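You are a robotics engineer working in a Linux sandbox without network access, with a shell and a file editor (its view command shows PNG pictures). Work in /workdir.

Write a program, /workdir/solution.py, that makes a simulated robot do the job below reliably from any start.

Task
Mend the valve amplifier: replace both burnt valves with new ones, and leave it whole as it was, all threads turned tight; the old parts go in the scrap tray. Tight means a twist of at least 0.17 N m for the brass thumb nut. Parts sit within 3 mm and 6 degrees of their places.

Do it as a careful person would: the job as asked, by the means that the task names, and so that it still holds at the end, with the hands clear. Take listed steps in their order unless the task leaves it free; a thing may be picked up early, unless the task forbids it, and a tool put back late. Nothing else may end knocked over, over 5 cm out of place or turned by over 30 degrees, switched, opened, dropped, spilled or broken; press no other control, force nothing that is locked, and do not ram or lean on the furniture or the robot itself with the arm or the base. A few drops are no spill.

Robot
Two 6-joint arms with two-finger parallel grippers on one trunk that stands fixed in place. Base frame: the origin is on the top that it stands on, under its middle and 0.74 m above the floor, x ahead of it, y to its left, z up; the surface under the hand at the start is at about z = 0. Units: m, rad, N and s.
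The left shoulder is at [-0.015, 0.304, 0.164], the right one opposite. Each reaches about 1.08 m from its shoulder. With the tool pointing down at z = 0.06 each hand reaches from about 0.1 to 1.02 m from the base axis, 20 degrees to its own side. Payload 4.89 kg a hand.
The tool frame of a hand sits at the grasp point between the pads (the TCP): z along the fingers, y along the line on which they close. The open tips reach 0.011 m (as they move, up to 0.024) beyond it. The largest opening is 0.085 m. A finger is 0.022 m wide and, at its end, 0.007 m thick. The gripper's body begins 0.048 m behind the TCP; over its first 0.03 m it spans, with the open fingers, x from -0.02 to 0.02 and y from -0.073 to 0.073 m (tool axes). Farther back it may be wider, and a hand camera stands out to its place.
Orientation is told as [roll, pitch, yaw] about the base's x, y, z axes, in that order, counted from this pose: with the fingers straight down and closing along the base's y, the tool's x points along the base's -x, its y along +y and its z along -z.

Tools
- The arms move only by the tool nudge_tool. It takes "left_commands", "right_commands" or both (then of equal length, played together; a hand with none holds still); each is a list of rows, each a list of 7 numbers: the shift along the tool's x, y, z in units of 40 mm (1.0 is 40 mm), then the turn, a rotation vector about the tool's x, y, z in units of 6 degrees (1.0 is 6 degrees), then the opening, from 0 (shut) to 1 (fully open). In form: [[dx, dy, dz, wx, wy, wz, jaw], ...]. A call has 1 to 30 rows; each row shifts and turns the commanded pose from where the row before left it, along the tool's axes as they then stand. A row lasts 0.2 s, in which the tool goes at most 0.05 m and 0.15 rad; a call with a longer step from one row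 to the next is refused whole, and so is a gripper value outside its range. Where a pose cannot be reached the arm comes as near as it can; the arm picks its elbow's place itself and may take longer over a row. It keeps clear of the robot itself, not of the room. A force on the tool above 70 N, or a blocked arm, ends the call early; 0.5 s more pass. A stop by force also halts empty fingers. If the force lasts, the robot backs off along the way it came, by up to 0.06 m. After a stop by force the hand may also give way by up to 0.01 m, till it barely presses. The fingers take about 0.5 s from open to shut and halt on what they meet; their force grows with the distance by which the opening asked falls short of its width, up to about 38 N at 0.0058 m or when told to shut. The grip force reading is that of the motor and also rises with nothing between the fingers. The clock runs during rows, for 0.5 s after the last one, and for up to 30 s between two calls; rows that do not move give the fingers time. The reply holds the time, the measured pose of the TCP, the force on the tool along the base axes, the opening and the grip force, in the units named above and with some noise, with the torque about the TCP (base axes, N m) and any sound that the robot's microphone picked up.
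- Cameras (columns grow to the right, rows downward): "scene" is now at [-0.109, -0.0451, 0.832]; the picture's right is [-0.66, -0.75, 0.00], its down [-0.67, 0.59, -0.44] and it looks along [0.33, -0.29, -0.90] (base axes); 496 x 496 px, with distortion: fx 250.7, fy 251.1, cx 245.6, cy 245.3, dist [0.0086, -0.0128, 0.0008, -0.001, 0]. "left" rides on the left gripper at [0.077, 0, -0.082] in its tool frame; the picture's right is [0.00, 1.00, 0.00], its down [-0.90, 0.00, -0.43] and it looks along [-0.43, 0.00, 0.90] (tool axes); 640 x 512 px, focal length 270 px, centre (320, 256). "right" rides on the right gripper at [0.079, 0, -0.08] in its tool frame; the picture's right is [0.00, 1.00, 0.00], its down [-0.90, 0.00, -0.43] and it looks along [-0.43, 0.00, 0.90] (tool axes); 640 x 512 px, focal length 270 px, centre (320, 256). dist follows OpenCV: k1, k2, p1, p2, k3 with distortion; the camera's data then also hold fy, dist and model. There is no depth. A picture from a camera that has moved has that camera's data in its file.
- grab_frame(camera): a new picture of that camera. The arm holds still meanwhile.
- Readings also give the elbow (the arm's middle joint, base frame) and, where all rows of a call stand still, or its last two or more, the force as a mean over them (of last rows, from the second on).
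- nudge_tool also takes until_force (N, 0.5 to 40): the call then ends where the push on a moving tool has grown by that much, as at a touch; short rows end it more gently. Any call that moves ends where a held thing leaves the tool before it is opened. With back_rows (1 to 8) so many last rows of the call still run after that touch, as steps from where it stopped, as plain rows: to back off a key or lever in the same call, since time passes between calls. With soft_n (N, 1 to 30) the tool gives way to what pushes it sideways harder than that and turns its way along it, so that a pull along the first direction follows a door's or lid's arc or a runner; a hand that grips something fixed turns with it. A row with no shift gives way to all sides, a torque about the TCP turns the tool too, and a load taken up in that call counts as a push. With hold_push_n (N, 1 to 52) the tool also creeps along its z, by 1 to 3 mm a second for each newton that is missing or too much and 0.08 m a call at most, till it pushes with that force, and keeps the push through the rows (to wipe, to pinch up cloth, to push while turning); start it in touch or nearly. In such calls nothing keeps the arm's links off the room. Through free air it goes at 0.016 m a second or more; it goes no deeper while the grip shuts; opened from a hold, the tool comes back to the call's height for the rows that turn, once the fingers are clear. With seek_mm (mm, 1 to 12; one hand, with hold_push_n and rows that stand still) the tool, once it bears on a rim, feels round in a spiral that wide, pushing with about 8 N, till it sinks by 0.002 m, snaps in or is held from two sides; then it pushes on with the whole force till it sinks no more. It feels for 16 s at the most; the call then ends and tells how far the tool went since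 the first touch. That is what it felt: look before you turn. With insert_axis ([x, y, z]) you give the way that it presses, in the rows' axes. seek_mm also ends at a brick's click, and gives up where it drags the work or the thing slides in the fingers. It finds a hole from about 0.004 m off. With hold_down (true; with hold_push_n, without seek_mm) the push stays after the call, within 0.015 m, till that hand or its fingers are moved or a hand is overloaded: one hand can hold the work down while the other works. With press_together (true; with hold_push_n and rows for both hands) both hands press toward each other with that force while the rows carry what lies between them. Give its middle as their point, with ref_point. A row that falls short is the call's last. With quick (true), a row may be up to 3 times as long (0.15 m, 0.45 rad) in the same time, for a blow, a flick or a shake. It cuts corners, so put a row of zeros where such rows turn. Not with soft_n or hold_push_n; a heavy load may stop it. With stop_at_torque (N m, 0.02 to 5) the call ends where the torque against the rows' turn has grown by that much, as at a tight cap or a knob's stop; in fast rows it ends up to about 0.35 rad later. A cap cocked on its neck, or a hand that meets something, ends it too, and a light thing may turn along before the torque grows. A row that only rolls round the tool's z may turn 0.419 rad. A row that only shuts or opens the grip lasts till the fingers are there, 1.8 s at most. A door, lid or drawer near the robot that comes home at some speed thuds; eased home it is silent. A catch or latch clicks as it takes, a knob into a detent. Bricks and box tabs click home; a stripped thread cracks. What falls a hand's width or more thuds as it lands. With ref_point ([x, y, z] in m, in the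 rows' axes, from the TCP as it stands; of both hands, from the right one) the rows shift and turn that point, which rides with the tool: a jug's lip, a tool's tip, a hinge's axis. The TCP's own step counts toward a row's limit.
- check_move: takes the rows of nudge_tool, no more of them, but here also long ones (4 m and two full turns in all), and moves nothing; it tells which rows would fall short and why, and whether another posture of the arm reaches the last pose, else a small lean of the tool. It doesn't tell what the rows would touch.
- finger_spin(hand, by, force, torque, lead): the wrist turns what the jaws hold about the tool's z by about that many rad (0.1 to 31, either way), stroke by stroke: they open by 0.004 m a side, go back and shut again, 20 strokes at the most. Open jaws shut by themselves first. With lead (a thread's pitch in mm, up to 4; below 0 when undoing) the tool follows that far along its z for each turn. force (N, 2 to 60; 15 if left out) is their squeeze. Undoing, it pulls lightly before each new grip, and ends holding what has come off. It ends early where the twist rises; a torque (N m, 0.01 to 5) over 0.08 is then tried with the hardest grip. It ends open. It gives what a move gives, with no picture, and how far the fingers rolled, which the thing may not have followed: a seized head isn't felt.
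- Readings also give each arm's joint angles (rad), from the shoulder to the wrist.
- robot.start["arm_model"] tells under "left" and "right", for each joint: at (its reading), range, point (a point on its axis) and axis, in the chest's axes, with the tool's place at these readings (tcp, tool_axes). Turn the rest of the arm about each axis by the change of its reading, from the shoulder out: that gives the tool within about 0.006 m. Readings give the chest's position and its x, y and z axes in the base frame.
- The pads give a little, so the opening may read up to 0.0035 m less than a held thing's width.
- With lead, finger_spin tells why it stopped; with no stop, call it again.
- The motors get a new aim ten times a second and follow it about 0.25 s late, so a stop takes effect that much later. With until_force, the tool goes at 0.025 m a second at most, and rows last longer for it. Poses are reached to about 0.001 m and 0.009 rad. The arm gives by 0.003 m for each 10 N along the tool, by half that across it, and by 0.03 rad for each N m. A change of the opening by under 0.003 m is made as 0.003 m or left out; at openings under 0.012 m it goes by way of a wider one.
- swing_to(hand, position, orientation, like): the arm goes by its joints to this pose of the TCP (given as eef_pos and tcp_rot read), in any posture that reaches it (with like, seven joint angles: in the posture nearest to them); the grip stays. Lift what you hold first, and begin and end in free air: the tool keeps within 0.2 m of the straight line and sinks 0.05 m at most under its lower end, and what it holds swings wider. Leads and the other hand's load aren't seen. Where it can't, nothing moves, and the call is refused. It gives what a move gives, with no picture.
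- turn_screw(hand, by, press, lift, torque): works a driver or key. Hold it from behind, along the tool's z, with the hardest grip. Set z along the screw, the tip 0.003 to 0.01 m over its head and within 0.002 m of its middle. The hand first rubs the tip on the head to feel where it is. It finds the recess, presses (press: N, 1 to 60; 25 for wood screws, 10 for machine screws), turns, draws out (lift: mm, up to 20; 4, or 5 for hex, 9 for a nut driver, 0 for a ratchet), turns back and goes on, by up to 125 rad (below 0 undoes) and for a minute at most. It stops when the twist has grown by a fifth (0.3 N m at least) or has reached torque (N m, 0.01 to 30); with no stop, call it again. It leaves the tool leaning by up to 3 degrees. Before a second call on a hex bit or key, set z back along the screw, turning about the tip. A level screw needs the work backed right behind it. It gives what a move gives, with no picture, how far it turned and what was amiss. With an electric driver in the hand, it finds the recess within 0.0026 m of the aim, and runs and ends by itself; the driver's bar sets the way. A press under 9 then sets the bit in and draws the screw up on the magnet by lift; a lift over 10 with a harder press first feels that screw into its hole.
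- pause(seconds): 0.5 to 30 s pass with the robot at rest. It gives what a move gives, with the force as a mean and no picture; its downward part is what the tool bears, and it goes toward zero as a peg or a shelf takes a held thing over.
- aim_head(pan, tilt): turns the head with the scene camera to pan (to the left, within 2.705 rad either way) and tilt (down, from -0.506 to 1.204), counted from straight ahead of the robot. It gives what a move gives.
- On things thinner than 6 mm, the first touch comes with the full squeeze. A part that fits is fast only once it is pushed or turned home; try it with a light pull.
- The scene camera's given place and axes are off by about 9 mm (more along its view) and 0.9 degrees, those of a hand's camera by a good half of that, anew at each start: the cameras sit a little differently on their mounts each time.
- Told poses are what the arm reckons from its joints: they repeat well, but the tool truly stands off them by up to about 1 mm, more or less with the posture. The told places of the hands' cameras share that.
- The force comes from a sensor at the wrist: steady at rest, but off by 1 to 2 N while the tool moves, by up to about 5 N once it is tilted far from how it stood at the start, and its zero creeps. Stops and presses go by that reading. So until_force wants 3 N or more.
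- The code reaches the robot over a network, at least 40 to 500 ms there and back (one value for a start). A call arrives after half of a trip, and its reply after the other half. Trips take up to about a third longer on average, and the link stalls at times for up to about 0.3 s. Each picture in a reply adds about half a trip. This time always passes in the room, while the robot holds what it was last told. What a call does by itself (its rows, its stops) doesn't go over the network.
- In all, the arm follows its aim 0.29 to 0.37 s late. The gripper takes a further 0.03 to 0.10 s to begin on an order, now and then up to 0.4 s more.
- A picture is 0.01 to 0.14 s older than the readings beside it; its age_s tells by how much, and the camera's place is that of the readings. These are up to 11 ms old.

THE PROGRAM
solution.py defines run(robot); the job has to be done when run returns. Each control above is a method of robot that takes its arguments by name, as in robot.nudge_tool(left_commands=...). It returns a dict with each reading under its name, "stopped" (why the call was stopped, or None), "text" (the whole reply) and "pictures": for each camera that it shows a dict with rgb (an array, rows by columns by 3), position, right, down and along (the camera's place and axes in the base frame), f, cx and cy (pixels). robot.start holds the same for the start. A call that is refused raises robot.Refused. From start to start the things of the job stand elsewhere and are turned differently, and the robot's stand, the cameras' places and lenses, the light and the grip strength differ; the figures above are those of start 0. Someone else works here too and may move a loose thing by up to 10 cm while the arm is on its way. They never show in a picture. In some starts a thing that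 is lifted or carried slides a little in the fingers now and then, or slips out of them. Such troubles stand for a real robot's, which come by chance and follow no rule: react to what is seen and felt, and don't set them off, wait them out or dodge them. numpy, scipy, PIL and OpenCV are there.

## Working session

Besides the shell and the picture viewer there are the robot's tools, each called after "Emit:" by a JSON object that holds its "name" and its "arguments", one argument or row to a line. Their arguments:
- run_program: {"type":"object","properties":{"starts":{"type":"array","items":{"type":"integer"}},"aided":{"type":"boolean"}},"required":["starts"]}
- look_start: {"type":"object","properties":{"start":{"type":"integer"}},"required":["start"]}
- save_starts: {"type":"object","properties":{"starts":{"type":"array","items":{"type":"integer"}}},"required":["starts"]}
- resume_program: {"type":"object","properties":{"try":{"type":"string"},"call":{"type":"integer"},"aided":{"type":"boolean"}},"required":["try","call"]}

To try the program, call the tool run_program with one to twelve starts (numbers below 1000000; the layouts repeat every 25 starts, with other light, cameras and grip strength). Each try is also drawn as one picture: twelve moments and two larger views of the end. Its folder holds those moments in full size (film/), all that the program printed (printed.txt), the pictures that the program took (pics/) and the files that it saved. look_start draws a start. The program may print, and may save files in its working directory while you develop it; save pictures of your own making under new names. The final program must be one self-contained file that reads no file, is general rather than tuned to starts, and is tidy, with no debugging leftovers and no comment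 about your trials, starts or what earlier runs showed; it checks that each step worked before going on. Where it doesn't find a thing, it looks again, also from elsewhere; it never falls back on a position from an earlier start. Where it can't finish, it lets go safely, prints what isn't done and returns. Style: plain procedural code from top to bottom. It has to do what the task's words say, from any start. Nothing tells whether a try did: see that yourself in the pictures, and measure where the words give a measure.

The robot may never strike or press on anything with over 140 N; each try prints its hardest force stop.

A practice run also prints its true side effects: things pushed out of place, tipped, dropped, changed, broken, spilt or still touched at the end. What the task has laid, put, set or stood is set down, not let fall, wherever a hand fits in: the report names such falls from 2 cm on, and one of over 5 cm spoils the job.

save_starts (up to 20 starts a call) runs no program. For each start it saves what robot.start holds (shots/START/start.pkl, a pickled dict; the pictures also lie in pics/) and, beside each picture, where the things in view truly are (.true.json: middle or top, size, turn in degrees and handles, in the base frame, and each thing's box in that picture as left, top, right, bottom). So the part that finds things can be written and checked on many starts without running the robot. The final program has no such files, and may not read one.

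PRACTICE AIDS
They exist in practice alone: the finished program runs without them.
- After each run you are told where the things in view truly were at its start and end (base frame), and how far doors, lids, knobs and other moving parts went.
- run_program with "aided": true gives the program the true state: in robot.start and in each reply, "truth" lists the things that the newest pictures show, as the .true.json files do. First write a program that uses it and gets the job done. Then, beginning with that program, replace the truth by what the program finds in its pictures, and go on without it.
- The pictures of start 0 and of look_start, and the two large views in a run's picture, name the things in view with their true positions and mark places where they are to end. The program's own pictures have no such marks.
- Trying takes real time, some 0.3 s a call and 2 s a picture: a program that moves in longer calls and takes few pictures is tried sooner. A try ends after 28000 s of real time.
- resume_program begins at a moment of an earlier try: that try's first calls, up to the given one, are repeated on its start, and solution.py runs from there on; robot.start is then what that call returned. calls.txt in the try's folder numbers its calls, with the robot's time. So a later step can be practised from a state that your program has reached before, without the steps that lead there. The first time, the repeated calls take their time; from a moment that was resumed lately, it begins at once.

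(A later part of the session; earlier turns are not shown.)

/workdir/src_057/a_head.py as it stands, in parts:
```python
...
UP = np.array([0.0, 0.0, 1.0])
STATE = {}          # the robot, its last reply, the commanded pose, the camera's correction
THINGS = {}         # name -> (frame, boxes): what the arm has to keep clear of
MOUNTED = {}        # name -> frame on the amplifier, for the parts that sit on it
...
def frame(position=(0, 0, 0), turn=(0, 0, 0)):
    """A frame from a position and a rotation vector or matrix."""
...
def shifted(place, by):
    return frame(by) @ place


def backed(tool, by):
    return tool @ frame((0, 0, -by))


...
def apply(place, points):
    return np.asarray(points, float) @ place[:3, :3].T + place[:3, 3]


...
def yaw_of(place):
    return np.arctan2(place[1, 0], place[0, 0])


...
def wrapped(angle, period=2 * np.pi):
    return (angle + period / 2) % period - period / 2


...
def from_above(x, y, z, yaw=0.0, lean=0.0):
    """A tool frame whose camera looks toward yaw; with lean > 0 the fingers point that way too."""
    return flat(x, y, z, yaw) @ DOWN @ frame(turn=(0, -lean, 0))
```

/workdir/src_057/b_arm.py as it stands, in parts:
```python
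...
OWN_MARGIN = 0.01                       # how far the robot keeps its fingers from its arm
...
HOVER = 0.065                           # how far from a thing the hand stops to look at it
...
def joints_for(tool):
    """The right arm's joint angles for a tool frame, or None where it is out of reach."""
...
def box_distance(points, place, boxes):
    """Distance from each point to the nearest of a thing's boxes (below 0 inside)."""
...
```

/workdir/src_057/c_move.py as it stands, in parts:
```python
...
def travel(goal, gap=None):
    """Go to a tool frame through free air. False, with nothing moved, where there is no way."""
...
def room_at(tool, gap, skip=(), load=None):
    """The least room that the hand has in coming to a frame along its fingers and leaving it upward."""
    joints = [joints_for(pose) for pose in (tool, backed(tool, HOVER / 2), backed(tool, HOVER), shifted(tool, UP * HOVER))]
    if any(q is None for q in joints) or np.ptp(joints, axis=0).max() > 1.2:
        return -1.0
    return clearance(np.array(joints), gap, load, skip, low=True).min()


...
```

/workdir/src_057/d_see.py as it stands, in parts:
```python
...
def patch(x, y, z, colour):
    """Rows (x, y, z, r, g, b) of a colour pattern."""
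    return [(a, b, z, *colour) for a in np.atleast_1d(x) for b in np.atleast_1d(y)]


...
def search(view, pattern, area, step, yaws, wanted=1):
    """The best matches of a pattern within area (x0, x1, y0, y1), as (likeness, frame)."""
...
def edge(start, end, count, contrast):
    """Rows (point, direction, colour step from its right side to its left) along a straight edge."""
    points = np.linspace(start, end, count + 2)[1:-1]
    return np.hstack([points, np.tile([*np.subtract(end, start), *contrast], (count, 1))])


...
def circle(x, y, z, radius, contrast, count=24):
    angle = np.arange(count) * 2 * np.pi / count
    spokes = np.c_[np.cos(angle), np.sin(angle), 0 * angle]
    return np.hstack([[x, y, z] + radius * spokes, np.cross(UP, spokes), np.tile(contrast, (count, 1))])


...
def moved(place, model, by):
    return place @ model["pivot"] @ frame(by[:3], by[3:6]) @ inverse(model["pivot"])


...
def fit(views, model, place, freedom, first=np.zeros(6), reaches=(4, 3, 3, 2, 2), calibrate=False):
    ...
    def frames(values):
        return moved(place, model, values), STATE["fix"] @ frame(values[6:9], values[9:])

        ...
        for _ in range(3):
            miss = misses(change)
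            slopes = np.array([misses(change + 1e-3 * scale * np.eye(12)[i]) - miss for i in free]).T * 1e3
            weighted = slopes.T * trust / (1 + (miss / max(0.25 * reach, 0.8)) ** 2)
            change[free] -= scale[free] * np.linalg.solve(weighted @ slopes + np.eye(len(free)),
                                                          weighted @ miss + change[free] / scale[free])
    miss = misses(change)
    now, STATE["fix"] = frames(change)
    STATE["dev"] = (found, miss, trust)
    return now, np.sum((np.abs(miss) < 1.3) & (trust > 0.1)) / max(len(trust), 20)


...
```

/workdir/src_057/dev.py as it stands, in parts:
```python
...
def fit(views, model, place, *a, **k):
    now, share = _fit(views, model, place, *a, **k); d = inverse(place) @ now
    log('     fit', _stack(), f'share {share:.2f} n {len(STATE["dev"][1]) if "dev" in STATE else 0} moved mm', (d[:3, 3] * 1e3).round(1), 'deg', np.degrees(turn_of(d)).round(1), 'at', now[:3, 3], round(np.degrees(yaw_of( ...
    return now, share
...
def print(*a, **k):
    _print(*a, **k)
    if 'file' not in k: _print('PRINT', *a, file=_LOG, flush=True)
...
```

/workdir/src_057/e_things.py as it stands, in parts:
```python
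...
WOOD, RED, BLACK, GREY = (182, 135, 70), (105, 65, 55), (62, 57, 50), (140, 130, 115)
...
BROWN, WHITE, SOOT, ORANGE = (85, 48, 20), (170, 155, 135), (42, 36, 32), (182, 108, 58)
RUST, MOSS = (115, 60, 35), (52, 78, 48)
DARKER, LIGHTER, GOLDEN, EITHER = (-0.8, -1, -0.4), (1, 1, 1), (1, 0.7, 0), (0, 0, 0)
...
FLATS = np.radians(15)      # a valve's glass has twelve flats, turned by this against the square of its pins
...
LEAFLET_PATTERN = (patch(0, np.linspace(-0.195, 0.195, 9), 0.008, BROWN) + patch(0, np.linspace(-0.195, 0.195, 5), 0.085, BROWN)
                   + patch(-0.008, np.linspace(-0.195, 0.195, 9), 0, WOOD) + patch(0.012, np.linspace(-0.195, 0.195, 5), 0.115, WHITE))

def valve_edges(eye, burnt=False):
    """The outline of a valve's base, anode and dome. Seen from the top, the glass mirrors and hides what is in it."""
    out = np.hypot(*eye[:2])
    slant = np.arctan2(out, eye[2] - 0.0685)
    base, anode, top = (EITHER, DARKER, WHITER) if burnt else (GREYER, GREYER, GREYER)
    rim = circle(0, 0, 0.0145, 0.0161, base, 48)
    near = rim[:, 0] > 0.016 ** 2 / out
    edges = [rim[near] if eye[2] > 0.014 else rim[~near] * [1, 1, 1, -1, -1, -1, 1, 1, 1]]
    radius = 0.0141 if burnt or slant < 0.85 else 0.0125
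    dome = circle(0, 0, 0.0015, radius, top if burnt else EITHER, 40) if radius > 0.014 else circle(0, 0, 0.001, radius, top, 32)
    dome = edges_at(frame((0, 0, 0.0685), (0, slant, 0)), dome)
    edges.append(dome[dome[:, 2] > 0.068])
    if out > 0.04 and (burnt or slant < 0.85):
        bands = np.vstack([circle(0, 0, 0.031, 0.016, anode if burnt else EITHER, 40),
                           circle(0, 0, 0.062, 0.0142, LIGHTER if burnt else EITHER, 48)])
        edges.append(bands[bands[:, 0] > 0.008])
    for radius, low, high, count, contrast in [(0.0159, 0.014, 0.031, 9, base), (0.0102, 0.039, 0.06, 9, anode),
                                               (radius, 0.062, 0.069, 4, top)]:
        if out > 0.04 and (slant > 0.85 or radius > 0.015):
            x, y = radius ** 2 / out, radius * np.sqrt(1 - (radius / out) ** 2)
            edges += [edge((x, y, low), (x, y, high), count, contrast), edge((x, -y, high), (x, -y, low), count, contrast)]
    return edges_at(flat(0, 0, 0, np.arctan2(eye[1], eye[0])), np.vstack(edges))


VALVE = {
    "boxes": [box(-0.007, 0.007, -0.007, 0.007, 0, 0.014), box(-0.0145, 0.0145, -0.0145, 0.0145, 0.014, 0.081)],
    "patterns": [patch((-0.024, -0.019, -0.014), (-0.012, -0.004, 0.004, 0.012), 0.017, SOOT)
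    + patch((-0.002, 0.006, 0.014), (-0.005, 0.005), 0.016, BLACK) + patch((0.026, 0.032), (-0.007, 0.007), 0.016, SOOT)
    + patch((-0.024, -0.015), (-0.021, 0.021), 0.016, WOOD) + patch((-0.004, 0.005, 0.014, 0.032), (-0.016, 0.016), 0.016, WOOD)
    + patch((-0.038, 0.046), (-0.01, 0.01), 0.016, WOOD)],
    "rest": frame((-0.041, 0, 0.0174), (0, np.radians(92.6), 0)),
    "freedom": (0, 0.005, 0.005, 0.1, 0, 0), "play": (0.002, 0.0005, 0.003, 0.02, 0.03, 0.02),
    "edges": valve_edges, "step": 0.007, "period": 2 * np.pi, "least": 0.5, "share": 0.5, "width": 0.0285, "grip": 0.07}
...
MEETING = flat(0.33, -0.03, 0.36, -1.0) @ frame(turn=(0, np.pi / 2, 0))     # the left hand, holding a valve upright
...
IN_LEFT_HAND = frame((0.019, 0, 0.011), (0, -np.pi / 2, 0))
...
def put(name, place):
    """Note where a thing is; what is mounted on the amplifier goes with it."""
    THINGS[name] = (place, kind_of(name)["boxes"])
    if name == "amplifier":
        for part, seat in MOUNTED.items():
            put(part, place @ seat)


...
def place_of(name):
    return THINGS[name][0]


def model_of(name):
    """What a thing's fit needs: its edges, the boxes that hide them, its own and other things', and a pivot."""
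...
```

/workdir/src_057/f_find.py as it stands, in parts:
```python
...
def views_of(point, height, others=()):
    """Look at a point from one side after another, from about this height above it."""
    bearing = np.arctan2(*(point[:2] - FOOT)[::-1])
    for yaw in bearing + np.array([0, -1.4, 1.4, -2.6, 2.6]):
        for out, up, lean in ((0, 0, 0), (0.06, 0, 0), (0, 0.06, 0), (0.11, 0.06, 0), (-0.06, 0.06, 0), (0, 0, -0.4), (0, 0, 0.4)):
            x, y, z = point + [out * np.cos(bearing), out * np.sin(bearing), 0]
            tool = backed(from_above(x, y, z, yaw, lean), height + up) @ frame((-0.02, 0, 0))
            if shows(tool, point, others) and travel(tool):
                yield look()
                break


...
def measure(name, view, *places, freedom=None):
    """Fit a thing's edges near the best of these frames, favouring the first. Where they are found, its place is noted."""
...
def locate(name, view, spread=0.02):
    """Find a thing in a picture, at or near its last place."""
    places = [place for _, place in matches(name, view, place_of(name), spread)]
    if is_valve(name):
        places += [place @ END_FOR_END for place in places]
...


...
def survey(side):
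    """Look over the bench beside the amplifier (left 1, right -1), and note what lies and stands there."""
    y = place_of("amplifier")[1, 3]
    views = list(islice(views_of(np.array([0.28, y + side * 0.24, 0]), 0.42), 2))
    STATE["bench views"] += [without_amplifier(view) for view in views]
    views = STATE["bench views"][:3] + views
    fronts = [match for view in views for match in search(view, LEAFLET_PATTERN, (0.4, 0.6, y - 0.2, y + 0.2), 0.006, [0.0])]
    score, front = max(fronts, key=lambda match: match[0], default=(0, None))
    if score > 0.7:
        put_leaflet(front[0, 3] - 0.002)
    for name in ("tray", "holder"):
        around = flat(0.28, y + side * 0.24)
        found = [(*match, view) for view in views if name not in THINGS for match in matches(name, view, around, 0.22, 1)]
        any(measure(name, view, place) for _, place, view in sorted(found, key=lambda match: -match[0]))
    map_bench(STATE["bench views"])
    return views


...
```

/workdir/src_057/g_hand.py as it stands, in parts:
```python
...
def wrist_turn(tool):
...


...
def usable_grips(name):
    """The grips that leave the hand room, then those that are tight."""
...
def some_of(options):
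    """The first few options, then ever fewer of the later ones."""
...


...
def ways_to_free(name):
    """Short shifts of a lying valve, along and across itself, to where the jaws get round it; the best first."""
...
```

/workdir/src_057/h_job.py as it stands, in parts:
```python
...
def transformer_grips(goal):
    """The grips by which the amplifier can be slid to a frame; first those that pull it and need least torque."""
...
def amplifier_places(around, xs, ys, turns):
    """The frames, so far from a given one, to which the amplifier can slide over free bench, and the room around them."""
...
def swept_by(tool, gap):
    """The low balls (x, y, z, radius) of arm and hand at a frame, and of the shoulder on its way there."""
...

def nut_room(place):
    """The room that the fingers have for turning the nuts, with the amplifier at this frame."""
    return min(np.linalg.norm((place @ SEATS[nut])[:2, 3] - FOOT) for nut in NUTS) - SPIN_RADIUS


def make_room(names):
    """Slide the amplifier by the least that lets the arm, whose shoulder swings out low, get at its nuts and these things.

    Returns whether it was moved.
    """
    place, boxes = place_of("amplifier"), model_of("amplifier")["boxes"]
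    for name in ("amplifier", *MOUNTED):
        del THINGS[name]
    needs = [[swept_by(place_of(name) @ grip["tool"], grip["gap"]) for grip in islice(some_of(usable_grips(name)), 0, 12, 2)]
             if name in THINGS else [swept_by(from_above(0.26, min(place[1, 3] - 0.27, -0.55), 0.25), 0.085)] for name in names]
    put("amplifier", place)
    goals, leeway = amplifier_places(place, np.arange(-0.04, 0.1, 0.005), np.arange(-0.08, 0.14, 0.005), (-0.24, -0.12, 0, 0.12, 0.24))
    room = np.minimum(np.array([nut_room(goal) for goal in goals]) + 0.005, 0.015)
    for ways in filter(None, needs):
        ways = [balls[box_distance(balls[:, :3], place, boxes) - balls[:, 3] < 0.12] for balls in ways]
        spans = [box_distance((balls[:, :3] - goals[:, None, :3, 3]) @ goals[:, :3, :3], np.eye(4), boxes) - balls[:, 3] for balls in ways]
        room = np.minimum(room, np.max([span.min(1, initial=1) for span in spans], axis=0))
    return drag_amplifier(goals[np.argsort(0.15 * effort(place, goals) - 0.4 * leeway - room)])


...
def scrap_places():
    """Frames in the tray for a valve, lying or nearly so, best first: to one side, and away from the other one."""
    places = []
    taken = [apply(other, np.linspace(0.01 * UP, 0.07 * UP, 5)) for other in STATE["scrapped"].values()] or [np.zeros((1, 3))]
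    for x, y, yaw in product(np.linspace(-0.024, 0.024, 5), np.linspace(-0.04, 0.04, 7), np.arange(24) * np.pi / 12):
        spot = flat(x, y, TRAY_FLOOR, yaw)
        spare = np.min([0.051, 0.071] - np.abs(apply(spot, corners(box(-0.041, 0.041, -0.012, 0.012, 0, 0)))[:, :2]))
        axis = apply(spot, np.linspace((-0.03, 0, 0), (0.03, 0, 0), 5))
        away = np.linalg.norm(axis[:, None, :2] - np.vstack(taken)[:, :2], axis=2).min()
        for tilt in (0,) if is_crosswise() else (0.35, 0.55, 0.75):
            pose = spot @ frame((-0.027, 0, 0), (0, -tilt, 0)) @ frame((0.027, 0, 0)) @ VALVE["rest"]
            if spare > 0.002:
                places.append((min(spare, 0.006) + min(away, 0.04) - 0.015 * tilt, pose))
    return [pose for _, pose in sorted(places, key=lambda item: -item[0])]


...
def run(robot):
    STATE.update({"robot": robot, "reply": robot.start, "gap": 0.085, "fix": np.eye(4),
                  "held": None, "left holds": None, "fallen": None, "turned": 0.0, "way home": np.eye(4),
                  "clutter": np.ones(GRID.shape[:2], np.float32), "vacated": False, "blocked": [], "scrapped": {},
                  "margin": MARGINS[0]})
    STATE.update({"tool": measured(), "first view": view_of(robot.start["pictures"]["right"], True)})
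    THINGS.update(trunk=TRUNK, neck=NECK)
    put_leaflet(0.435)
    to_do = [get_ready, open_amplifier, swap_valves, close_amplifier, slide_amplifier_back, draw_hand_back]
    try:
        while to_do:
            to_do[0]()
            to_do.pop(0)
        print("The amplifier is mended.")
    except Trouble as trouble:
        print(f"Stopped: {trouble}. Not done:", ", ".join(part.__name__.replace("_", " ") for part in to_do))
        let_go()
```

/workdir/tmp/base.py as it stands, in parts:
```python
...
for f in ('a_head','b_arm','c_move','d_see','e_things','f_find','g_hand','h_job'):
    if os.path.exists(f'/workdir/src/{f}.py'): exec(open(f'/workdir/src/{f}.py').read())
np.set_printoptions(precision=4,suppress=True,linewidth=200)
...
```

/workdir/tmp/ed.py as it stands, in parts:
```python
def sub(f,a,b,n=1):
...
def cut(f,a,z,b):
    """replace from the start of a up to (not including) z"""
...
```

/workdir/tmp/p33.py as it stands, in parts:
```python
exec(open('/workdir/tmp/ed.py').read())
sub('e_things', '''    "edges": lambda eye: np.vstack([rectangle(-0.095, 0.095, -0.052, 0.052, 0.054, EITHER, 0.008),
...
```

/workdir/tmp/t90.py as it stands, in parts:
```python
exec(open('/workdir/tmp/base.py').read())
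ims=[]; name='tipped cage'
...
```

```bash
cd /workdir && cat tmp/ed.py; awk 'length>120 {print FILENAME":"FNR": "$0}' src/[a-h]_*.py
```

```text
def sub(f,a,b,n=1):
    f='/workdir/src/'+f+'.py'; s=open(f).read(); assert a in s,(f,a); open(f,'w').write(s.replace(a,b) if n==0 else s.replace(a,b,n))
def cut(f,a,z,b):
    """replace from the start of a up to (not including) z"""
    f='/workdir/src/'+f+'.py'; s=open(f).read(); i=s.index(a); j=s.index(z,i+1) if z else len(s); open(f,'w').write(s[:i]+b+s[j:])
src/b_arm.py:8: SPIN_RADIUS = 0.195                     # nearer to the first axis than this, the shoulder is in the way of rolling fingers
src/b_arm.py:10: MARGINS = (0.015, 0.015, 0.011, 0.008, 0.006, 0.006, 0.006)        # the room kept on the way, for one try of a step after another
src/b_arm.py:15: NECK = (frame((0, 0, 0.164), (0, -0.246, 0)), [box(-0.022, 0.022, -0.022, 0.022, 0, 0.7), box(-0.08, 0.1, -0.09, 0.09, 0.58, 0.8)])
src/b_arm.py:164:     for mine, my_radii, others in ((held[:, every], hand[every, 3] + OWN_MARGIN * (every >= 10), (link < 3) | (link == 4)),
src/c_move.py:131:     joints = [joints_for(pose) for pose in (tool, backed(tool, HOVER / 2), backed(tool, HOVER), shifted(tool, UP * HOVER))]
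src/d_see.py:166:     return np.where(size > 0, np.einsum("ijk,ik->ij", steps, edges[:, 6:9]) / (size + 1e-9), np.linalg.norm(steps, axis=2))
src/e_things.py:59:     "patterns": [patch((-0.088, -0.045, 0, 0.045, 0.088), (-0.045, 0, 0.045), 0.054, BLACK) + patch((-0.015, 0.015), 0.062, 0.033, BLACK)
src/e_things.py:60:     + patch((-0.11, 0.11), (-0.035, 0, 0.035), 0.04, WOOD) + patch((-0.08, -0.045, 0.045, 0.08), (-0.068, 0.066), 0.04, WOOD)],
src/e_things.py:105:                 + patch((-0.017, 0.017), (y - 0.012, y, y + 0.012), 0.022, WOOD) + patch(0, (y - 0.017, y + 0.017), 0.022, WOOD)]],
src/e_things.py:110: LEAFLET_PATTERN = (patch(0, np.linspace(-0.195, 0.195, 9), 0.008, BROWN) + patch(0, np.linspace(-0.195, 0.195, 5), 0.085, BROWN)
src/e_things.py:111:                    + patch(-0.008, np.linspace(-0.195, 0.195, 9), 0, WOOD) + patch(0.012, np.linspace(-0.195, 0.195, 5), 0.115, WHITE))
src/e_things.py:123:     dome = circle(0, 0, 0.0015, radius, top if burnt else EITHER, 40) if radius > 0.014 else circle(0, 0, 0.001, radius, top, 32)
src/e_things.py:134:             edges += [edge((x, y, low), (x, y, high), count, contrast), edge((x, -y, high), (x, -y, low), count, contrast)]
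src/e_things.py:142:     + patch((-0.024, -0.015), (-0.021, 0.021), 0.016, WOOD) + patch((-0.004, 0.005, 0.014, 0.032), (-0.016, 0.016), 0.016, WOOD)
src/e_things.py:148: BURNT_PATTERN = (patch((-0.023, -0.015), (-0.009, 0, 0.009), 0.017, RUST) + patch((0.027, 0.033), (-0.006, 0, 0.006), 0.016, WHITE)
src/e_things.py:152:     "patterns": [BURNT_PATTERN + patch((-0.019, 0.005, 0.03), (-0.021, 0.021), 0.016, around) for around in (WOOD, GREEN, RED)]}
src/f_find.py:24:         for out, up, lean in ((0, 0, 0), (0.06, 0, 0), (0, 0.06, 0), (0.11, 0.06, 0), (-0.06, 0.06, 0), (0, 0, -0.4), (0, 0, 0.4)):
src/f_find.py:40:     patterns = [[(a, b, c + z, *colours.get(tuple(rgb), rgb)) for a, b, c, *rgb in pattern] for pattern in kind["patterns"]]
src/f_find.py:47:     """Fit a thing's edges near the best of these frames, favouring the first. Where they are found, its place is noted."""
src/f_find.py:89:     """How far a thing at this frame would be from the bench or the nearest of these things; below 0 where it is in one."""
src/f_find.py:123:     guesses = (place for _, place in sorted(guesses, key=lambda guess: -guess[0]) if gap_between(name, place, alike) > -0.008)
src/f_find.py:214:     place, share = fit([view], model, places[scores.argmax()], (0.001, 0.001, 0.003, 0.05, 0.05, 0.05), reaches=(5, 4, 3, 3, 2, 2))
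src/f_find.py:281:     fronts = [match for view in views for match in search(view, LEAFLET_PATTERN, (0.4, 0.6, y - 0.2, y + 0.2), 0.006, [0.0])]
src/f_find.py:287:         found = [(*match, view) for view in views if name not in THINGS for match in matches(name, view, around, 0.22, 1)]
src/f_find.py:305:         if not any(locate(missing[0], view, 0.03) for view in islice(views_of(middle, 0.13, model_of(missing[0])["others"]), 2)):
src/g_hand.py:56:     tools = {turn + half: place_of(name) @ standing_grip(name, turn + half)["tool"] for turn in turns for half in (0, np.pi)}
src/g_hand.py:57:     turns = sorted(tools, key=lambda turn: wrist_turn(tools[turn]) - 500 * min(room_at(tools[turn], 0.045, (name,)), 0.008))
src/g_hand.py:81:     return sum(apart(tool, other)[0] < 0.018 and abs(tool[:3, 1] @ other[:3, 1]) > 0.95 for other in STATE["blocked"]) > 1
src/g_hand.py:85:     """The least room that the hand has in coming to a thing and closing on it, and the thing where a skew grip turns it."""
src/g_hand.py:143:         borne = box_distance(apply(way[-1], 0.04 * UP) - 0.025 * UP, *THINGS["amplifier"]) < -0.006 or name not in MOUNTED
src/g_hand.py:147:     return [ground[:3, :3] @ (along, 2 * across, 0) for _, room, along, across in sorted(ways, reverse=True) if room > 0.001]
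src/g_hand.py:156:     for shift, lean, side, along, turn in product(ways_to_free(name)[:4], (0, 0.4, -0.4), (0, 0.25, -0.25), (0.004, 0.016, -0.018), range(4)):
src/g_hand.py:251:     spots = np.array(list(product(np.arange(0.06, 0.46, 0.01), y + np.arange(-0.4, 0.45, 0.01), np.arange(24) * np.pi / 12)))
src/g_hand.py:252:     outline = np.array([a + 1j * b for a in np.linspace(low[0], high[0], 12) for b in (low[1], 0, high[1])] + [0.02j, -0.02j])
src/h_job.py:17:     sides = sorted((0.065, -0.065), key=lambda x: abs(0.012 * yaw_of(step) - x * across + 0.054 * along) - 0.7 * x * along)
src/h_job.py:27:     return next((grip for grip in transformer_grips(goal) if travel(backed(place_of("amplifier") @ grip, HOVER), 0.08)), None)
src/h_job.py:61:     """The frames, so far from a given one, to which the amplifier can slide over free bench, and the room around them."""
src/h_job.py:83:     balls = [np.c_[arm[i, link >= 1], radii[link >= 1]] for i in (0, 1)] + [np.c_[apply(tools[0], hand[:, :3]), hand[:, 3]]]
src/h_job.py:94:     """Slide the amplifier by the least that lets the arm, whose shoulder swings out low, get at its nuts and these things.
src/h_job.py:101:     needs = [[swept_by(place_of(name) @ grip["tool"], grip["gap"]) for grip in islice(some_of(usable_grips(name)), 0, 12, 2)]
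src/h_job.py:102:              if name in THINGS else [swept_by(from_above(0.26, min(place[1, 3] - 0.27, -0.55), 0.25), 0.085)] for name in names]
src/h_job.py:104:     goals, leeway = amplifier_places(place, np.arange(-0.04, 0.1, 0.005), np.arange(-0.08, 0.14, 0.005), (-0.24, -0.12, 0, 0.12, 0.24))
src/h_job.py:108:         spans = [box_distance((balls[:, :3] - goals[:, None, :3, 3]) @ goals[:, :3, :3], np.eye(4), boxes) - balls[:, 3] for balls in ways]
src/h_job.py:266:     taken = [apply(other, np.linspace(0.01 * UP, 0.07 * UP, 5)) for other in STATE["scrapped"].values()] or [np.zeros((1, 3))]
src/h_job.py:369:     grip = from_above(0, 0, VALVE["grip"], -np.copysign(FLATS, wrapped(yaw_of(place_of(name)) - yaw_of(MEETING @ IN_LEFT_HAND))))
src/h_job.py:514:     any(map(travel, sorted([from_above(0.3, y, 0.4) for y in (-0.3, -0.2, -0.1)], key=lambda tool: -room_at(tool, 0.085))))
```

```bash
cd /workdir && cat > tmp/p34.py <<'EOF'
exec(open('/workdir/tmp/ed.py').read())
sub('b_arm','# nearer to the first axis than this, the shoulder is in the way of rolling fingers','# this near to the first axis, the shoulder is in the way of rolling fingers')
sub('b_arm','0.006, 0.006, 0.006)        # the room kept on the way, for one try of a step after another','0.006, 0.006, 0.006)     # the room kept on the way, for each attempt at a step')
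sub('b_arm','NECK = (frame((0, 0, 0.164), (0, -0.246, 0)), [box','NECK = (frame((0, 0, 0.164), (0, -0.246, 0)),\n        [box')
sub('b_arm','''    for mine, my_radii, others in ((held[:, every], hand[every, 3] + OWN_MARGIN * (every >= 10), (link < 3) | (link == 4)),
''','''    padded = hand[every, 3] + OWN_MARGIN * (every >= 10)
    for mine, my_radii, others in ((held[:, every], padded, (link < 3) | (link == 4)),
''')
sub('c_move','''    joints = [joints_for(pose) for pose in (tool, backed(tool, HOVER / 2), backed(tool, HOVER), shifted(tool, UP * HOVER))]
''','''    poses = (tool, backed(tool, HOVER / 2), backed(tool, HOVER), shifted(tool, UP * HOVER))
    joints = [joints_for(pose) for pose in poses]
''')
sub('d_see','''    return np.where(size > 0, np.einsum("ijk,ik->ij", steps, edges[:, 6:9]) / (size + 1e-9), np.linalg.norm(steps, axis=2))
''','''    shared = np.einsum("ijk,ik->ij", steps, edges[:, 6:9]) / (size + 1e-9)
    return np.where(size > 0, shared, np.linalg.norm(steps, axis=2))
''')
sub('d_see','''    STATE["dev"] = (found, miss, trust)\n''','')
sub('e_things','''0.054, BLACK) + patch((-0.015, 0.015), 0.062, 0.033, BLACK)
    + patch((-0.11, 0.11), (-0.035, 0, 0.035), 0.04, WOOD) + patch((-0.08,''','''0.054, BLACK)
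    + patch((-0.015, 0.015), 0.062, 0.033, BLACK) + patch((-0.11, 0.11), (-0.035, 0, 0.035), 0.04, WOOD)
    + patch((-0.08,''')
sub('e_things','''                + patch((-0.017, 0.017), (y - 0.012, y, y + 0.012), 0.022, WOOD) + patch(0,''','''                  + patch((-0.017, 0.017), (y - 0.012, y, y + 0.012), 0.022, WOOD)
                  + patch(0,''')
cut('e_things','LEAFLET_PATTERN = ','\n\n\ndef valve_edges','''LEAFLET_PATTERN = [row for x, count, z, colour in
                   ((0, 9, 0.008, BROWN), (0, 5, 0.085, BROWN), (-0.008, 9, 0, WOOD), (0.012, 5, 0.115, WHITE))
                   for row in patch(x, np.linspace(-0.195, 0.195, count), z, colour)]''')
sub('e_things','''    radius = 0.0141 if burnt or slant < 0.85 else 0.0125
    dome = circle(0, 0, 0.0015, radius, top if burnt else EITHER, 40) if radius > 0.014 else circle(0, 0, 0.001, radius, top, 32)
''','''    mirroring = burnt or slant < 0.85
    radius = 0.0141 if mirroring else 0.0125
    dome = circle(0, 0, 0.0015, radius, top if burnt else EITHER, 40)
    dome = dome if mirroring else circle(0, 0, 0.001, radius, top, 32)
''')
sub('e_things','    if out > 0.04 and (burnt or slant < 0.85):','    if out > 0.04 and mirroring:')
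sub('e_things','count, contrast), edge((x, -y, high)','count, contrast),\n                      edge((x, -y, high)')
cut('e_things','    + patch((-0.002, 0.006, 0.014), (-0.005, 0.005), 0.016, BLACK)','    "rest": frame((-0.041','''    + patch((-0.002, 0.006, 0.014), (-0.005, 0.005), 0.016, BLACK) + patch((0.026, 0.032), (-0.007, 0.007), 0.016, SOOT)
    + patch((-0.024, -0.015), (-0.021, 0.021), 0.016, WOOD)
    + patch((-0.004, 0.005, 0.014, 0.032), (-0.016, 0.016), 0.016, WOOD)
    + patch((-0.038, 0.046), (-0.01, 0.01), 0.016, WOOD)],
''')
sub('e_things','0.017, RUST) + patch((0.027','0.017, RUST)\n                 + patch((0.027')
sub('e_things','0.016, around) for around in','0.016, around)\n                 for around in')
sub('f_find','''    for yaw in bearing + np.array([0, -1.4, 1.4, -2.6, 2.6]):
        for out, up, lean in ((0, 0, 0), (0.06, 0, 0), (0, 0.06, 0), (0.11, 0.06, 0), (-0.06, 0.06, 0), (0, 0, -0.4), (0, 0, 0.4)):
''','''    stands = ((0, 0, 0), (0.06, 0, 0), (0, 0.06, 0), (0.11, 0.06, 0), (-0.06, 0.06, 0), (0, 0, -0.4), (0, 0, 0.4))
    for yaw in bearing + np.array([0, -1.4, 1.4, -2.6, 2.6]):
        for out, up, lean in stands:
''')
sub('f_find','for a, b, c, *rgb in pattern] for pattern in','for a, b, c, *rgb in pattern]\n                for pattern in')
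sub('f_find',"favouring the first. Where they are found, its place is noted.","favouring the first; if they fit, note its place.")
sub('f_find',"How far a thing at this frame would be from the bench or the nearest of these things; below 0 where it is in one.","How far a thing at this frame would be from the bench or the nearest of these things (below 0 inside).")
sub('f_find','key=lambda guess: -guess[0]) if gap_between','key=lambda guess: -guess[0])\n               if gap_between')
sub('f_find','''    place, share = fit([view], model, places[scores.argmax()], (0.001, 0.001, 0.003, 0.05, 0.05, 0.05), reaches''','''    freedom = (0.001, 0.001, 0.003, 0.05, 0.05, 0.05)
    place, share = fit([view], model, places[scores.argmax()], freedom, reaches''')
sub('f_find','''    fronts = [match for view in views for match in search(view, LEAFLET_PATTERN, (0.4, 0.6, y - 0.2, y + 0.2), 0.006, [0.0])]''','''    far_side = (0.4, 0.6, y - 0.2, y + 0.2)
    fronts = [match for view in views for match in search(view, LEAFLET_PATTERN, far_side, 0.006, [0.0])]''')
sub('f_find','for view in views if name not in THINGS for match in','for view in views if name not in THINGS\n                 for match in')
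sub('f_find','''        if not any(locate(missing[0], view, 0.03) for view in islice(views_of(middle, 0.13, model_of(missing[0])["others"]), 2)):''','''        close_ups = islice(views_of(middle, 0.13, model_of(missing[0])["others"]), 2)
        if not any(locate(missing[0], view, 0.03) for view in close_ups):''')
sub('g_hand','''["tool"] for turn in turns for half in (0, np.pi)}
    turns = sorted(tools, key=lambda turn: wrist_turn(tools[turn]) - 500 * min(room_at(tools[turn], 0.045, (name,)), 0.008))''','''["tool"]
             for turn in turns for half in (0, np.pi)}
    cost = {turn: wrist_turn(tool) - 500 * min(room_at(tool, 0.045, (name,)), 0.008) for turn, tool in tools.items()}
    turns = sorted(cost, key=cost.get)''')
sub('g_hand','> 0.95 for other in STATE["blocked"]) > 1','> 0.95\n               for other in STATE["blocked"]) > 1')
sub('g_hand',"The least room that the hand has in coming to a thing and closing on it, and the thing where a skew grip turns it.","The least room that the hand has in coming to a thing and closing on it, and the thing as a skew grip turns it.")
sub('g_hand','''        borne = box_distance(apply(way[-1], 0.04 * UP) - 0.025 * UP, *THINGS["amplifier"]) < -0.006 or name not in MOUNTED''','''        under = apply(way[-1], 0.04 * UP) - 0.025 * UP
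        borne = name not in MOUNTED or box_distance(under, *THINGS["amplifier"]) < -0.006''')
sub('g_hand','(along, 2 * across, 0) for _, room,','(along, 2 * across, 0)\n            for _, room,')
sub('g_hand','''    for shift, lean, side, along, turn in product(ways_to_free(name)[:4], (0, 0.4, -0.4), (0, 0.25, -0.25), (0.004, 0.016, -0.018), range(4)):''','''    ways = product(ways_to_free(name)[:4], (0, 0.4, -0.4), (0, 0.25, -0.25), (0.004, 0.016, -0.018), range(4))
    for shift, lean, side, along, turn in ways:''')
sub('g_hand','''    spots = np.array(list(product(np.arange(0.06, 0.46, 0.01), y + np.arange(-0.4, 0.45, 0.01), np.arange(24) * np.pi / 12)))
    outline = np.array([a + 1j * b for a in np.linspace(low[0], high[0], 12) for b in (low[1], 0, high[1])] + [0.02j, -0.02j])
''','''    yaws = np.arange(24) * np.pi / 12
    spots = np.array(list(product(np.arange(0.06, 0.46, 0.01), y + np.arange(-0.4, 0.45, 0.01), yaws)))
    outline = [a + 1j * b for a in np.linspace(low[0], high[0], 12) for b in (low[1], 0, high[1])] + [0.02j, -0.02j]
''')
sub('h_job','''    sides = sorted((0.065, -0.065), key=lambda x: abs(0.012 * yaw_of(step) - x * across + 0.054 * along) - 0.7 * x * along)''','''    torque = 0.012 * yaw_of(step) + 0.054 * along
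    sides = sorted((0.065, -0.065), key=lambda x: abs(torque - x * across) - 0.7 * x * along)''')
sub('h_job','''    return next((grip for grip in transformer_grips(goal) if travel(backed(place_of("amplifier") @ grip, HOVER), 0.08)), None)''','''    for grip in transformer_grips(goal):
        if travel(backed(place_of("amplifier") @ grip, HOVER), 0.08):
            return grip
    return None''')
sub('h_job',"The frames, so far from a given one, to which the amplifier can slide over free bench, and the room around them.","The frames around a given one to which the amplifier can slide over free bench, and the room at each.")
sub('h_job','''for i in (0, 1)] + [np.c_[apply(tools[0], hand[:, :3]), hand[:, 3]]]''','''for i in (0, 1)]
    balls += [np.c_[apply(tools[0], hand[:, :3]), hand[:, 3]]]''')
sub('h_job',"Slide the amplifier by the least that lets the arm, whose shoulder swings out low, get at its nuts and these things.\n\n    Returns whether it was moved.","Slide the amplifier by the least that lets the arm get at its nuts and these things.\n\n    The arm's shoulder swings out low, and may meet the amplifier. Returns whether that was moved.")
cut('h_job','    needs = [[swept_by(place_of(name) @ grip','    room = np.minimum(np.array([nut_room','''    needs = [ways_to(name, place) for name in names]
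    put("amplifier", place)
    xs, ys = np.arange(-0.04, 0.1, 0.005), np.arange(-0.08, 0.14, 0.005)
    goals, leeway = amplifier_places(place, xs, ys, (-0.24, -0.12, 0, 0.12, 0.24))
''')
sub('h_job','def nut_room(place):','''def ways_to(name, amplifier):
    """What the arm sweeps in a few ways of taking a thing; for one not found yet, in looking beside the amplifier."""
    if name not in THINGS:
        return [swept_by(from_above(0.26, min(amplifier[1, 3] - 0.27, -0.55), 0.25), 0.085)]
    grips = islice(some_of(usable_grips(name)), 0, 12, 2)
    return [swept_by(place_of(name) @ grip["tool"], grip["gap"]) for grip in grips]


def nut_room(place):''')
sub('h_job','''np.eye(4), boxes) - balls[:, 3] for balls in ways]''','''np.eye(4), boxes) - balls[:, 3]
                 for balls in ways]''')
sub('h_job','''for other in STATE["scrapped"].values()] or [np.zeros((1, 3))]''','''for other in STATE["scrapped"].values()]
    taken = np.vstack(taken or [np.zeros(3)])''')
sub('h_job','np.vstack(taken)[:, :2], axis=2)','taken[:, :2], axis=2)')
sub('h_job','''    grip = from_above(0, 0, VALVE["grip"], -np.copysign(FLATS, wrapped(yaw_of(place_of(name)) - yaw_of(MEETING @ IN_LEFT_HAND))))''','''    askew = wrapped(yaw_of(place_of(name)) - yaw_of(MEETING @ IN_LEFT_HAND))
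    grip = from_above(0, 0, VALVE["grip"], -np.copysign(FLATS, askew))''')
sub('h_job','''    any(map(travel, sorted([from_above(0.3, y, 0.4) for y in (-0.3, -0.2, -0.1)], key=lambda tool: -room_at(tool, 0.085))))''','''    for tool in sorted([from_above(0.3, y, 0.4) for y in (-0.3, -0.2, -0.1)], key=lambda tool: -room_at(tool, 0.085)):
        if travel(tool):
            return''')
sub('h_job','''    except Trouble as trouble:
        print(f"Stopped''','''    except (Trouble, robot.Refused) as trouble:
        print(f"Stopped''')
sub('f_find','''        any(measure(name, view, place) for _, place, view in sorted(found, key=lambda match: -match[0]))''','''        for _, place, view in sorted(found, key=lambda match: -match[0]):
            if measure(name, view, place):
                break''')
EOF
python3 tmp/p34.py && awk 'length>120 {print FILENAME":"FNR": "$0}' src/[a-h]_*.py
python3 - <<'EOF'
s=open('/workdir/tmp/base.py').read()
s=s.replace("exec(open(f'/workdir/src/{f}.py').read())","exec(open(f'/workdir/src/{f}.py').read().replace('    now, STATE[\"fix\"] = frames(change)\\n','    now, STATE[\"fix\"] = frames(change); STATE[\"dev\"] = (found, miss, trust)\\n'))")
open('/workdir/tmp/base.py','w').write(s)
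EOF
python3 - <<'EOF'
import numpy as np
def load(d):
    g={}
    for f in ('a_head','b_arm','c_move','d_see','e_things','f_find','g_hand','h_job'): exec(open(f'/workdir/{d}/{f}.py').read(),g)
    return g
a,b=load('src_057'),load('src')
print(np.allclose(a['LEAFLET_PATTERN'],b['LEAFLET_PATTERN']))
for k in a['KINDS']:
    for p,q in zip(a['KINDS'][k]['patterns'],b['KINDS'][k]['patterns']): assert np.allclose(p,q)
    for eye in np.random.default_rng(0).normal(size=(30,3))*.2: assert np.allclose(a['KINDS'][k]['edges'](eye),b['KINDS'][k]['edges'](eye),equal_nan=True)
print('same')
EOF
./build.sh src/dev.py
```

```text
src/g_hand.py:88:     """The least room that the hand has in coming to a thing and closing on it, and the thing as a skew grip turns it."""
True
same
2297 solution.py
```

```bash
cd /workdir && python3 - <<'EOF'
exec(open('/workdir/tmp/ed.py').read())
sub('g_hand',"The least room that the hand has in coming to a thing and closing on it, and the thing as a skew grip turns it.","The least room in coming to a thing and closing on it: the hand's, and the thing's if a skew grip turns it.")
EOF
./build.sh src/dev.py
```

```text
2297 solution.py
```

Emit:
{"name": "run_program", "arguments": {
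  "starts": [94,76,81,83,95],
  "aided": true
}}

```text
start 94: the program ran to its end; ended at 1523 s after 467 calls; force stops 0; side effects: none; picture: runs/058_start94/film.png
truly, at the start (base frame, m): valve amplifier middle [0.307, -0.334, 0.086], turned -57.0 degrees; valve cage middle [0.283, -0.349, 0.117], turned -57.0 degrees; valve middle [0.169, -0.587, 0.015], turned -81.0 degrees; valve middle [0.283, -0.349, 0.099], turned -57.0 degrees; valve middle [0.258, -0.595, 0.015], turned -132.0 degrees; brass thumb nut middle [0.241, -0.283, 0.165], turned -57.0 degrees; brass thumb nut middle [0.325, -0.415, 0.165], turned -57.0 degrees; burnt valve middle [0.259, -0.312, 0.099], turned -57.0 degrees; burnt valve middle [0.307, -0.386, 0.099], turned -57.0 degrees; scrap tray top [0.395, -0.071, 0.004], turned -102.0 degrees; amplifier leaflet middle [0.585, -0.275, 0.233], turned -90.0 degrees; scrap tray middle [0.395, -0.071, 0.016], turned -102.0 degrees; tape machine knob middle [0.421, 0.085, 0.009], turned -90.0 degrees; valve holder middle [0.296, -0.53, 0.011], turned -90.0 degrees; reel platter middle [0.361, 0.115, 0.006], turned -90.0 degrees; empty gold reel middle [0.468, 0.198, 0.013], turned -90.0 degrees
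truly, at the end (base frame, m): valve amplifier middle [0.331, -0.311, 0.086], turned -57.0 degrees; valve cage middle [0.307, -0.327, 0.117], turned -57.0 degrees; valve middle [0.307, -0.327, 0.099], turned -57.0 degrees; brass thumb nut middle [0.264, -0.262, 0.165], turned -112.0 degrees; brass thumb nut middle [0.35, -0.392, 0.165], turned -80.0 degrees; burnt valve middle [0.353, -0.07, 0.019], turned -1.0 degrees; burnt valve middle [0.426, -0.085, 0.019], turned 4.0 degrees; scrap tray top [0.395, -0.071, 0.004], turned -102.0 degrees; amplifier leaflet middle [0.585, -0.275, 0.233], turned -90.0 degrees; scrap tray middle [0.395, -0.071, 0.016], turned -102.0 degrees
The amplifier is mended.

start 76: the program ran to its end; ended at 1418 s after 422 calls; force stops 0; side effects: none; picture: runs/058_start76/film.png
truly, at the start (base frame, m): valve amplifier middle [0.223, -0.65, 0.086], turned -85.0 degrees; valve cage middle [0.195, -0.652, 0.117], turned -85.0 degrees; valve middle [0.303, -0.885, 0.015], turned 90.0 degrees; valve middle [0.195, -0.652, 0.099], turned -85.0 degrees; valve middle [0.406, -0.836, 0.015], turned -50.0 degrees; burnt valve middle [0.191, -0.608, 0.099], turned -85.0 degrees; scrap tray top [0.225, -0.337, 0.004], turned -58.0 degrees; amplifier leaflet middle [0.585, -0.575, 0.233], turned -90.0 degrees; tape machine leaflet middle [0.648, 0.16, 0.218], turned -90.0 degrees; empty gold reel middle [0.468, -0.102, 0.013], turned -90.0 degrees; scrap tray middle [0.225, -0.337, 0.016], turned -58.0 degrees; guide roller middle [0.361, -0.05, 0.009], turned -90.0 degrees; reel nut middle [0.361, -0.115, 0.007], turned -90.0 degrees; tape machine middle [0.381, 0.16, 0.063], turned -90.0 degrees; tape machine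 knob middle [0.421, -0.215, 0.009], turned -90.0 degrees; reel platter middle [0.361, -0.185, 0.006], turned -90.0 degrees
truly, at the end (base frame, m): valve amplifier middle [0.223, -0.649, 0.086], turned -85.0 degrees; valve cage middle [0.195, -0.652, 0.117], turned -86.0 degrees; valve middle [0.191, -0.608, 0.099], turned 95.0 degrees; brass thumb nut middle [0.188, -0.574, 0.165], turned -106.0 degrees; brass thumb nut middle [0.201, -0.729, 0.165], turned 129.0 degrees; burnt valve middle [0.248, -0.309, 0.019], turned 50.0 degrees; burnt valve middle [0.201, -0.352, 0.019], turned -167.0 degrees; scrap tray top [0.224, -0.336, 0.004], turned -58.0 degrees; scrap tray middle [0.224, -0.336, 0.016], turned -58.0 degrees; tape machine knob middle [0.301, -0.185, 0.009], turned -90.0 degrees; reel platter middle [0.361, -0.185, 0.006], turned -90.0 degrees; roller cap middle [0.246, -0.17, 0.006], turned -90.0 degrees; tape machine knob middle [0.421, -0.215, 0.009], turned -90.0 degrees; pinch roller middle [0.301, -0.115, 0.009], turned -90.0 degrees; reel nut middle [0.361, -0.115, 0.007], turned -90.0 degrees; roller cap middle [0.246, -0.11, 0.006], turned -90.0 degrees
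The amplifier is mended.

start 81: the program ran to its end; ended at 1441 s after 418 calls; force stops 0; side effects: none; picture: runs/058_start81/film.png
truly, at the start (base frame, m): valve amplifier middle [0.216, -0.193, 0.086], turned -97.0 degrees; valve cage middle [0.189, -0.19, 0.117], turned -97.0 degrees; valve middle [0.402, -0.283, 0.015], turned -178.0 degrees; valve middle [0.28, -0.393, 0.015], turned 59.0 degrees; brass thumb nut middle [0.198, -0.112, 0.165], turned -97.0 degrees; brass thumb nut middle [0.179, -0.267, 0.165], turned -97.0 degrees; scrap tray top [0.275, 0.039, 0.004], turned -76.0 degrees; amplifier leaflet middle [0.585, -0.225, 0.233], turned -90.0 degrees; tape machine knob middle [0.421, 0.135, 0.009], turned -90.0 degrees
truly, at the end (base frame, m): valve amplifier middle [0.215, -0.193, 0.086], turned -97.0 degrees; valve cage middle [0.187, -0.19, 0.117], turned -97.0 degrees; valve middle [0.193, -0.146, 0.099], turned -97.0 degrees; brass thumb nut middle [0.197, -0.113, 0.165], turned 125.0 degrees; brass thumb nut middle [0.178, -0.268, 0.165], turned -110.0 degrees; burnt valve middle [0.32, 0.038, 0.019], turned -141.0 degrees; burnt valve middle [0.253, 0.024, 0.019], turned -17.0 degrees; scrap tray top [0.275, 0.039, 0.004], turned -76.0 degrees; amplifier leaflet middle [0.585, -0.225, 0.233], turned -90.0 degrees; scrap tray middle [0.275, 0.039, 0.016], turned -76.0 degrees
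The amplifier is mended.

start 83: the program ran to its end; ended at 1488 s after 480 calls; force stops 0; side effects: none; picture: runs/058_start83/film.png
truly, at the start (base frame, m): valve amplifier middle [0.213, -0.217, 0.086], turned -65.0 degrees; valve cage middle [0.188, -0.229, 0.117], turned -65.0 degrees; valve middle [0.249, -0.484, 0.015], turned 83.0 degrees; valve middle [0.422, -0.176, 0.015], turned 83.0 degrees; brass thumb nut middle [0.155, -0.158, 0.165], turned -65.0 degrees; brass thumb nut middle [0.221, -0.3, 0.165], turned -65.0 degrees; scrap tray top [0.369, 0.06, 0.004], turned -77.0 degrees; amplifier leaflet middle [0.585, -0.175, 0.233], turned -90.0 degrees; valve holder middle [0.26, -0.427, 0.011], turned -75.0 degrees; scrap tray middle [0.369, 0.06, 0.016], turned -77.0 degrees
truly, at the end (base frame, m): valve amplifier middle [0.21, -0.218, 0.086], turned -65.0 degrees; valve cage middle [0.185, -0.23, 0.117], turned -65.0 degrees; valve middle [0.204, -0.269, 0.099], turned 115.0 degrees; valve middle [0.166, -0.189, 0.099], turned -65.0 degrees; brass thumb nut middle [0.152, -0.159, 0.165], turned 7.0 degrees; brass thumb nut middle [0.218, -0.3, 0.165], turned -89.0 degrees; burnt valve middle [0.336, 0.058, 0.019], turned 33.0 degrees; burnt valve middle [0.39, 0.054, 0.019], turned 15.0 degrees; scrap tray top [0.369, 0.059, 0.004], turned -76.0 degrees; amplifier leaflet middle [0.585, -0.175, 0.233], turned -90.0 degrees; scrap tray middle [0.369, 0.059, 0.016], turned -76.0 degrees
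The amplifier is mended.

start 95: the program ran to its end; ended at 1710 s after 494 calls; force stops 0; side effects: none; picture: runs/058_start95/film.png
truly, at the start (base frame, m): valve amplifier middle [0.285, -0.292, 0.086], turned -69.0 degrees; valve cage middle [0.258, -0.301, 0.117], turned -69.0 degrees; valve middle [0.309, -0.598, 0.015], turned -113.0 degrees; valve middle [0.258, -0.301, 0.099], turned -69.0 degrees; valve middle [0.17, -0.484, 0.015], turned -109.0 degrees; brass thumb nut middle [0.231, -0.228, 0.165], turned -69.0 degrees; brass thumb nut middle [0.286, -0.374, 0.165], turned -69.0 degrees; burnt valve middle [0.243, -0.26, 0.099], turned -69.0 degrees; scrap tray top [0.328, -0.023, 0.004], turned -100.0 degrees; amplifier leaflet middle [0.585, -0.275, 0.233], turned -90.0 degrees; scrap tray middle [0.328, -0.023, 0.016], turned -100.0 degrees; tape machine knob middle [0.421, 0.085, 0.009], turned -90.0 degrees; reel platter middle [0.361, 0.115, 0.006], turned -90.0 degrees; tape machine knob middle [0.301, 0.115, 0.009], turned -90.0 degrees
truly, at the end (base frame, m): valve amplifier middle [0.282, -0.295, 0.086], turned -71.0 degrees; valve cage middle [0.255, -0.304, 0.117], turned -71.0 degrees; valve middle [0.241, -0.263, 0.099], turned 109.0 degrees; brass thumb nut middle [0.23, -0.231, 0.165], turned -90.0 degrees; brass thumb nut middle [0.281, -0.378, 0.165], turned -158.0 degrees; burnt valve middle [0.281, -0.009, 0.019], turned 5.0 degrees; burnt valve middle [0.356, -0.032, 0.019], turned -22.0 degrees; scrap tray top [0.327, -0.023, 0.004], turned -100.0 degrees; amplifier leaflet middle [0.585, -0.275, 0.233], turned -90.0 degrees; scrap tray middle [0.327, -0.023, 0.016], turned -100.0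 degrees
The amplifier is mended.
```

```bash
cd /workdir && cat > tmp/t90.py <<'EOF'
import pickle,glob,sys,numpy as np
for r in sorted(glob.glob('/workdir/runs/'+sys.argv[1])):
    fs=sorted(glob.glob(r+'/v*_right.pkl'))
    last={}
    for f in fs[-16:]:
        d=pickle.load(open(f,'rb')); T=d.get('truth') or []
        amp=[t for t in T if t['name']=='valve amplifier' and 'centre' in t]
        if not amp: continue
        a=np.radians(amp[0]['yaw']); R=np.array([[np.cos(a),np.sin(a)],[-np.sin(a),np.cos(a)]])
        for t in T:
            if 'centre' in t and t['name'] in('valve','valve retainer bar','valve cage','brass thumb nut'):
                p=R@(np.array(t['centre'][:2])-amp[0]['centre'][:2])+[0,.028]
                if abs(p[1])<.01 and abs(p[0])<.09 and .09<t['centre'][2]<.167:
                    last[t['name'].split()[-1],round(p[0]/.04)]=(np.round(p*1e3).astype(int).tolist(),t['centre'][2],round((t['yaw']-amp[0]['yaw']+45)%360-45),t['tilt'])
    print(r.split('/')[-1],*[f'{k[0]}{v}'.replace(' ','') for k,v in sorted(last.items()) if k[0]!='nut'])
EOF
python3 tmp/t90.py '058*'; python3 tmp/t90.py '05[01]*';  python3 tmp/t90.py '04[6-9]*'; for r in runs/058*; do echo $r; grep -E 'ODD|PRINT|CHECK|REFUSED|END' $r/log.txt | cut -c1-200; done
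```

```text
058_start76 bar([0,0],0.148,-1,0) cage([1,0],0.117,-1,0) valve([-44,0],0.099,180,0) valve([0,0],0.099,0,0) valve([44,-1],0.099,180,0)
058_start81 bar([1,0],0.148,0,0) cage([1,-1],0.117,0,0) valve([-44,-1],0.099,0,0) valve([0,0],0.099,0,0) valve([45,0],0.099,0,1)
058_start83 bar([1,0],0.148,-1,0) cage([0,0],0.117,0,0) valve([-45,0],0.099,0,0) valve([-1,1],0.099,0,0) valve([44,1],0.099,180,0)
058_start94 bar([1,-1],0.148,0,0) cage([0,0],0.117,-1,0) valve([-44,0],0.099,180,0) valve([0,0],0.099,0,0) valve([44,0],0.099,180,0)
058_start95 bar([0,0],0.148,0,0) cage([0,0],0.117,0,0) valve([-44,0],0.099,180,0) valve([0,0],0.099,0,0) valve([44,0],0.099,180,1)
050_start66 valve([-44,0],0.099,180,0) valve([-1,1],0.099,0,0)
050_start73 cage([0,0],0.117,0,0) valve([-45,0],0.099,270,0) valve([0,1],0.099,0,0) valve([43,1],0.099,90,0)
050_start74 bar([-1,0],0.148,0,0) cage([0,0],0.117,0,0) valve([-45,-1],0.099,180,1) valve([0,0],0.099,0,0) valve([44,-1],0.099,180,0)
051_start40 bar([0,0],0.148,0,0) cage([0,0],0.117,0,0) valve([-44,0],0.099,180,0) valve([1,1],0.099,0,0) valve([44,0],0.099,180,0)
051_start41 bar([1,0],0.148,1,0) cage([0,0],0.117,0,0) valve([-44,0],0.099,180,0) valve([1,0],0.099,0,0) valve([45,1],0.099,180,0)
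051_start43 bar([0,0],0.148,180,0) cage([1,-1],0.117,0,0) valve([-43,0],0.099,0,1) valve([1,-1],0.099,0,0) valve([45,-1],0.099,0,0)
051_start44 bar([-1,0],0.148,0,0) valve([-1,0],0.099,0,0)
051_start46 bar([-1,0],0.148,0,0) cage([2,0],0.117,1,0) valve([-44,-1],0.099,0,0) valve([1,0],0.099,0,0) valve([45,0],0.099,0,1)
046_start29 valve([0,0],0.099,0,0)
047_start55 bar([1,0],0.148,0,0) cage([1,0],0.117,0,0) valve([-43,-1],0.099,180,0) valve([0,0],0.099,0,0) valve([44,1],0.099,180,0)
047_start60 bar([0,1],0.148,180,0) cage([0,0],0.117,0,0) valve([-43,0],0.099,0,0) valve([0,0],0.099,0,0) valve([45,0],0.099,0,0)
047_start62 bar([0,0],0.148,0,0) cage([0,1],0.117,1,0) valve([-44,0],0.099,0,0) valve([0,0],0.099,0,0) valve([44,0],0.099,0,0)
047_start64 cage([0,0],0.117,0,0) valve([-44,-1],0.099,180,0) valve([0,0],0.099,0,0) valve([44,0],0.099,180,1)
048_start65 valve([0,0],0.099,0,0)
048_start66 valve([0,0],0.099,0,0)
048_start68 valve([0,0],0.099,0,0)
049_start69 valve([0,0],0.099,0,0)
049_start71 bar([-1,1],0.148,0,0) cage([0,0],0.117,0,0) valve([0,0],0.099,0,0)
049_start72 bar([0,0],0.148,0,0) cage([1,0],0.117,0,0) valve([-44,0],0.099,270,0) valve([-1,0],0.099,0,0) valve([44,0],0.099,0,0)
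runs/058_start76
PRINT The amplifier is mended.
END cpu 59
runs/058_start81
PRINT The amplifier is mended.
END cpu 47
runs/058_start83
PRINT The amplifier is mended.
END cpu 69
runs/058_start94
PRINT The amplifier is mended.
END cpu 60
runs/058_start95
PRINT The amplifier is mended.
END cpu 105
```

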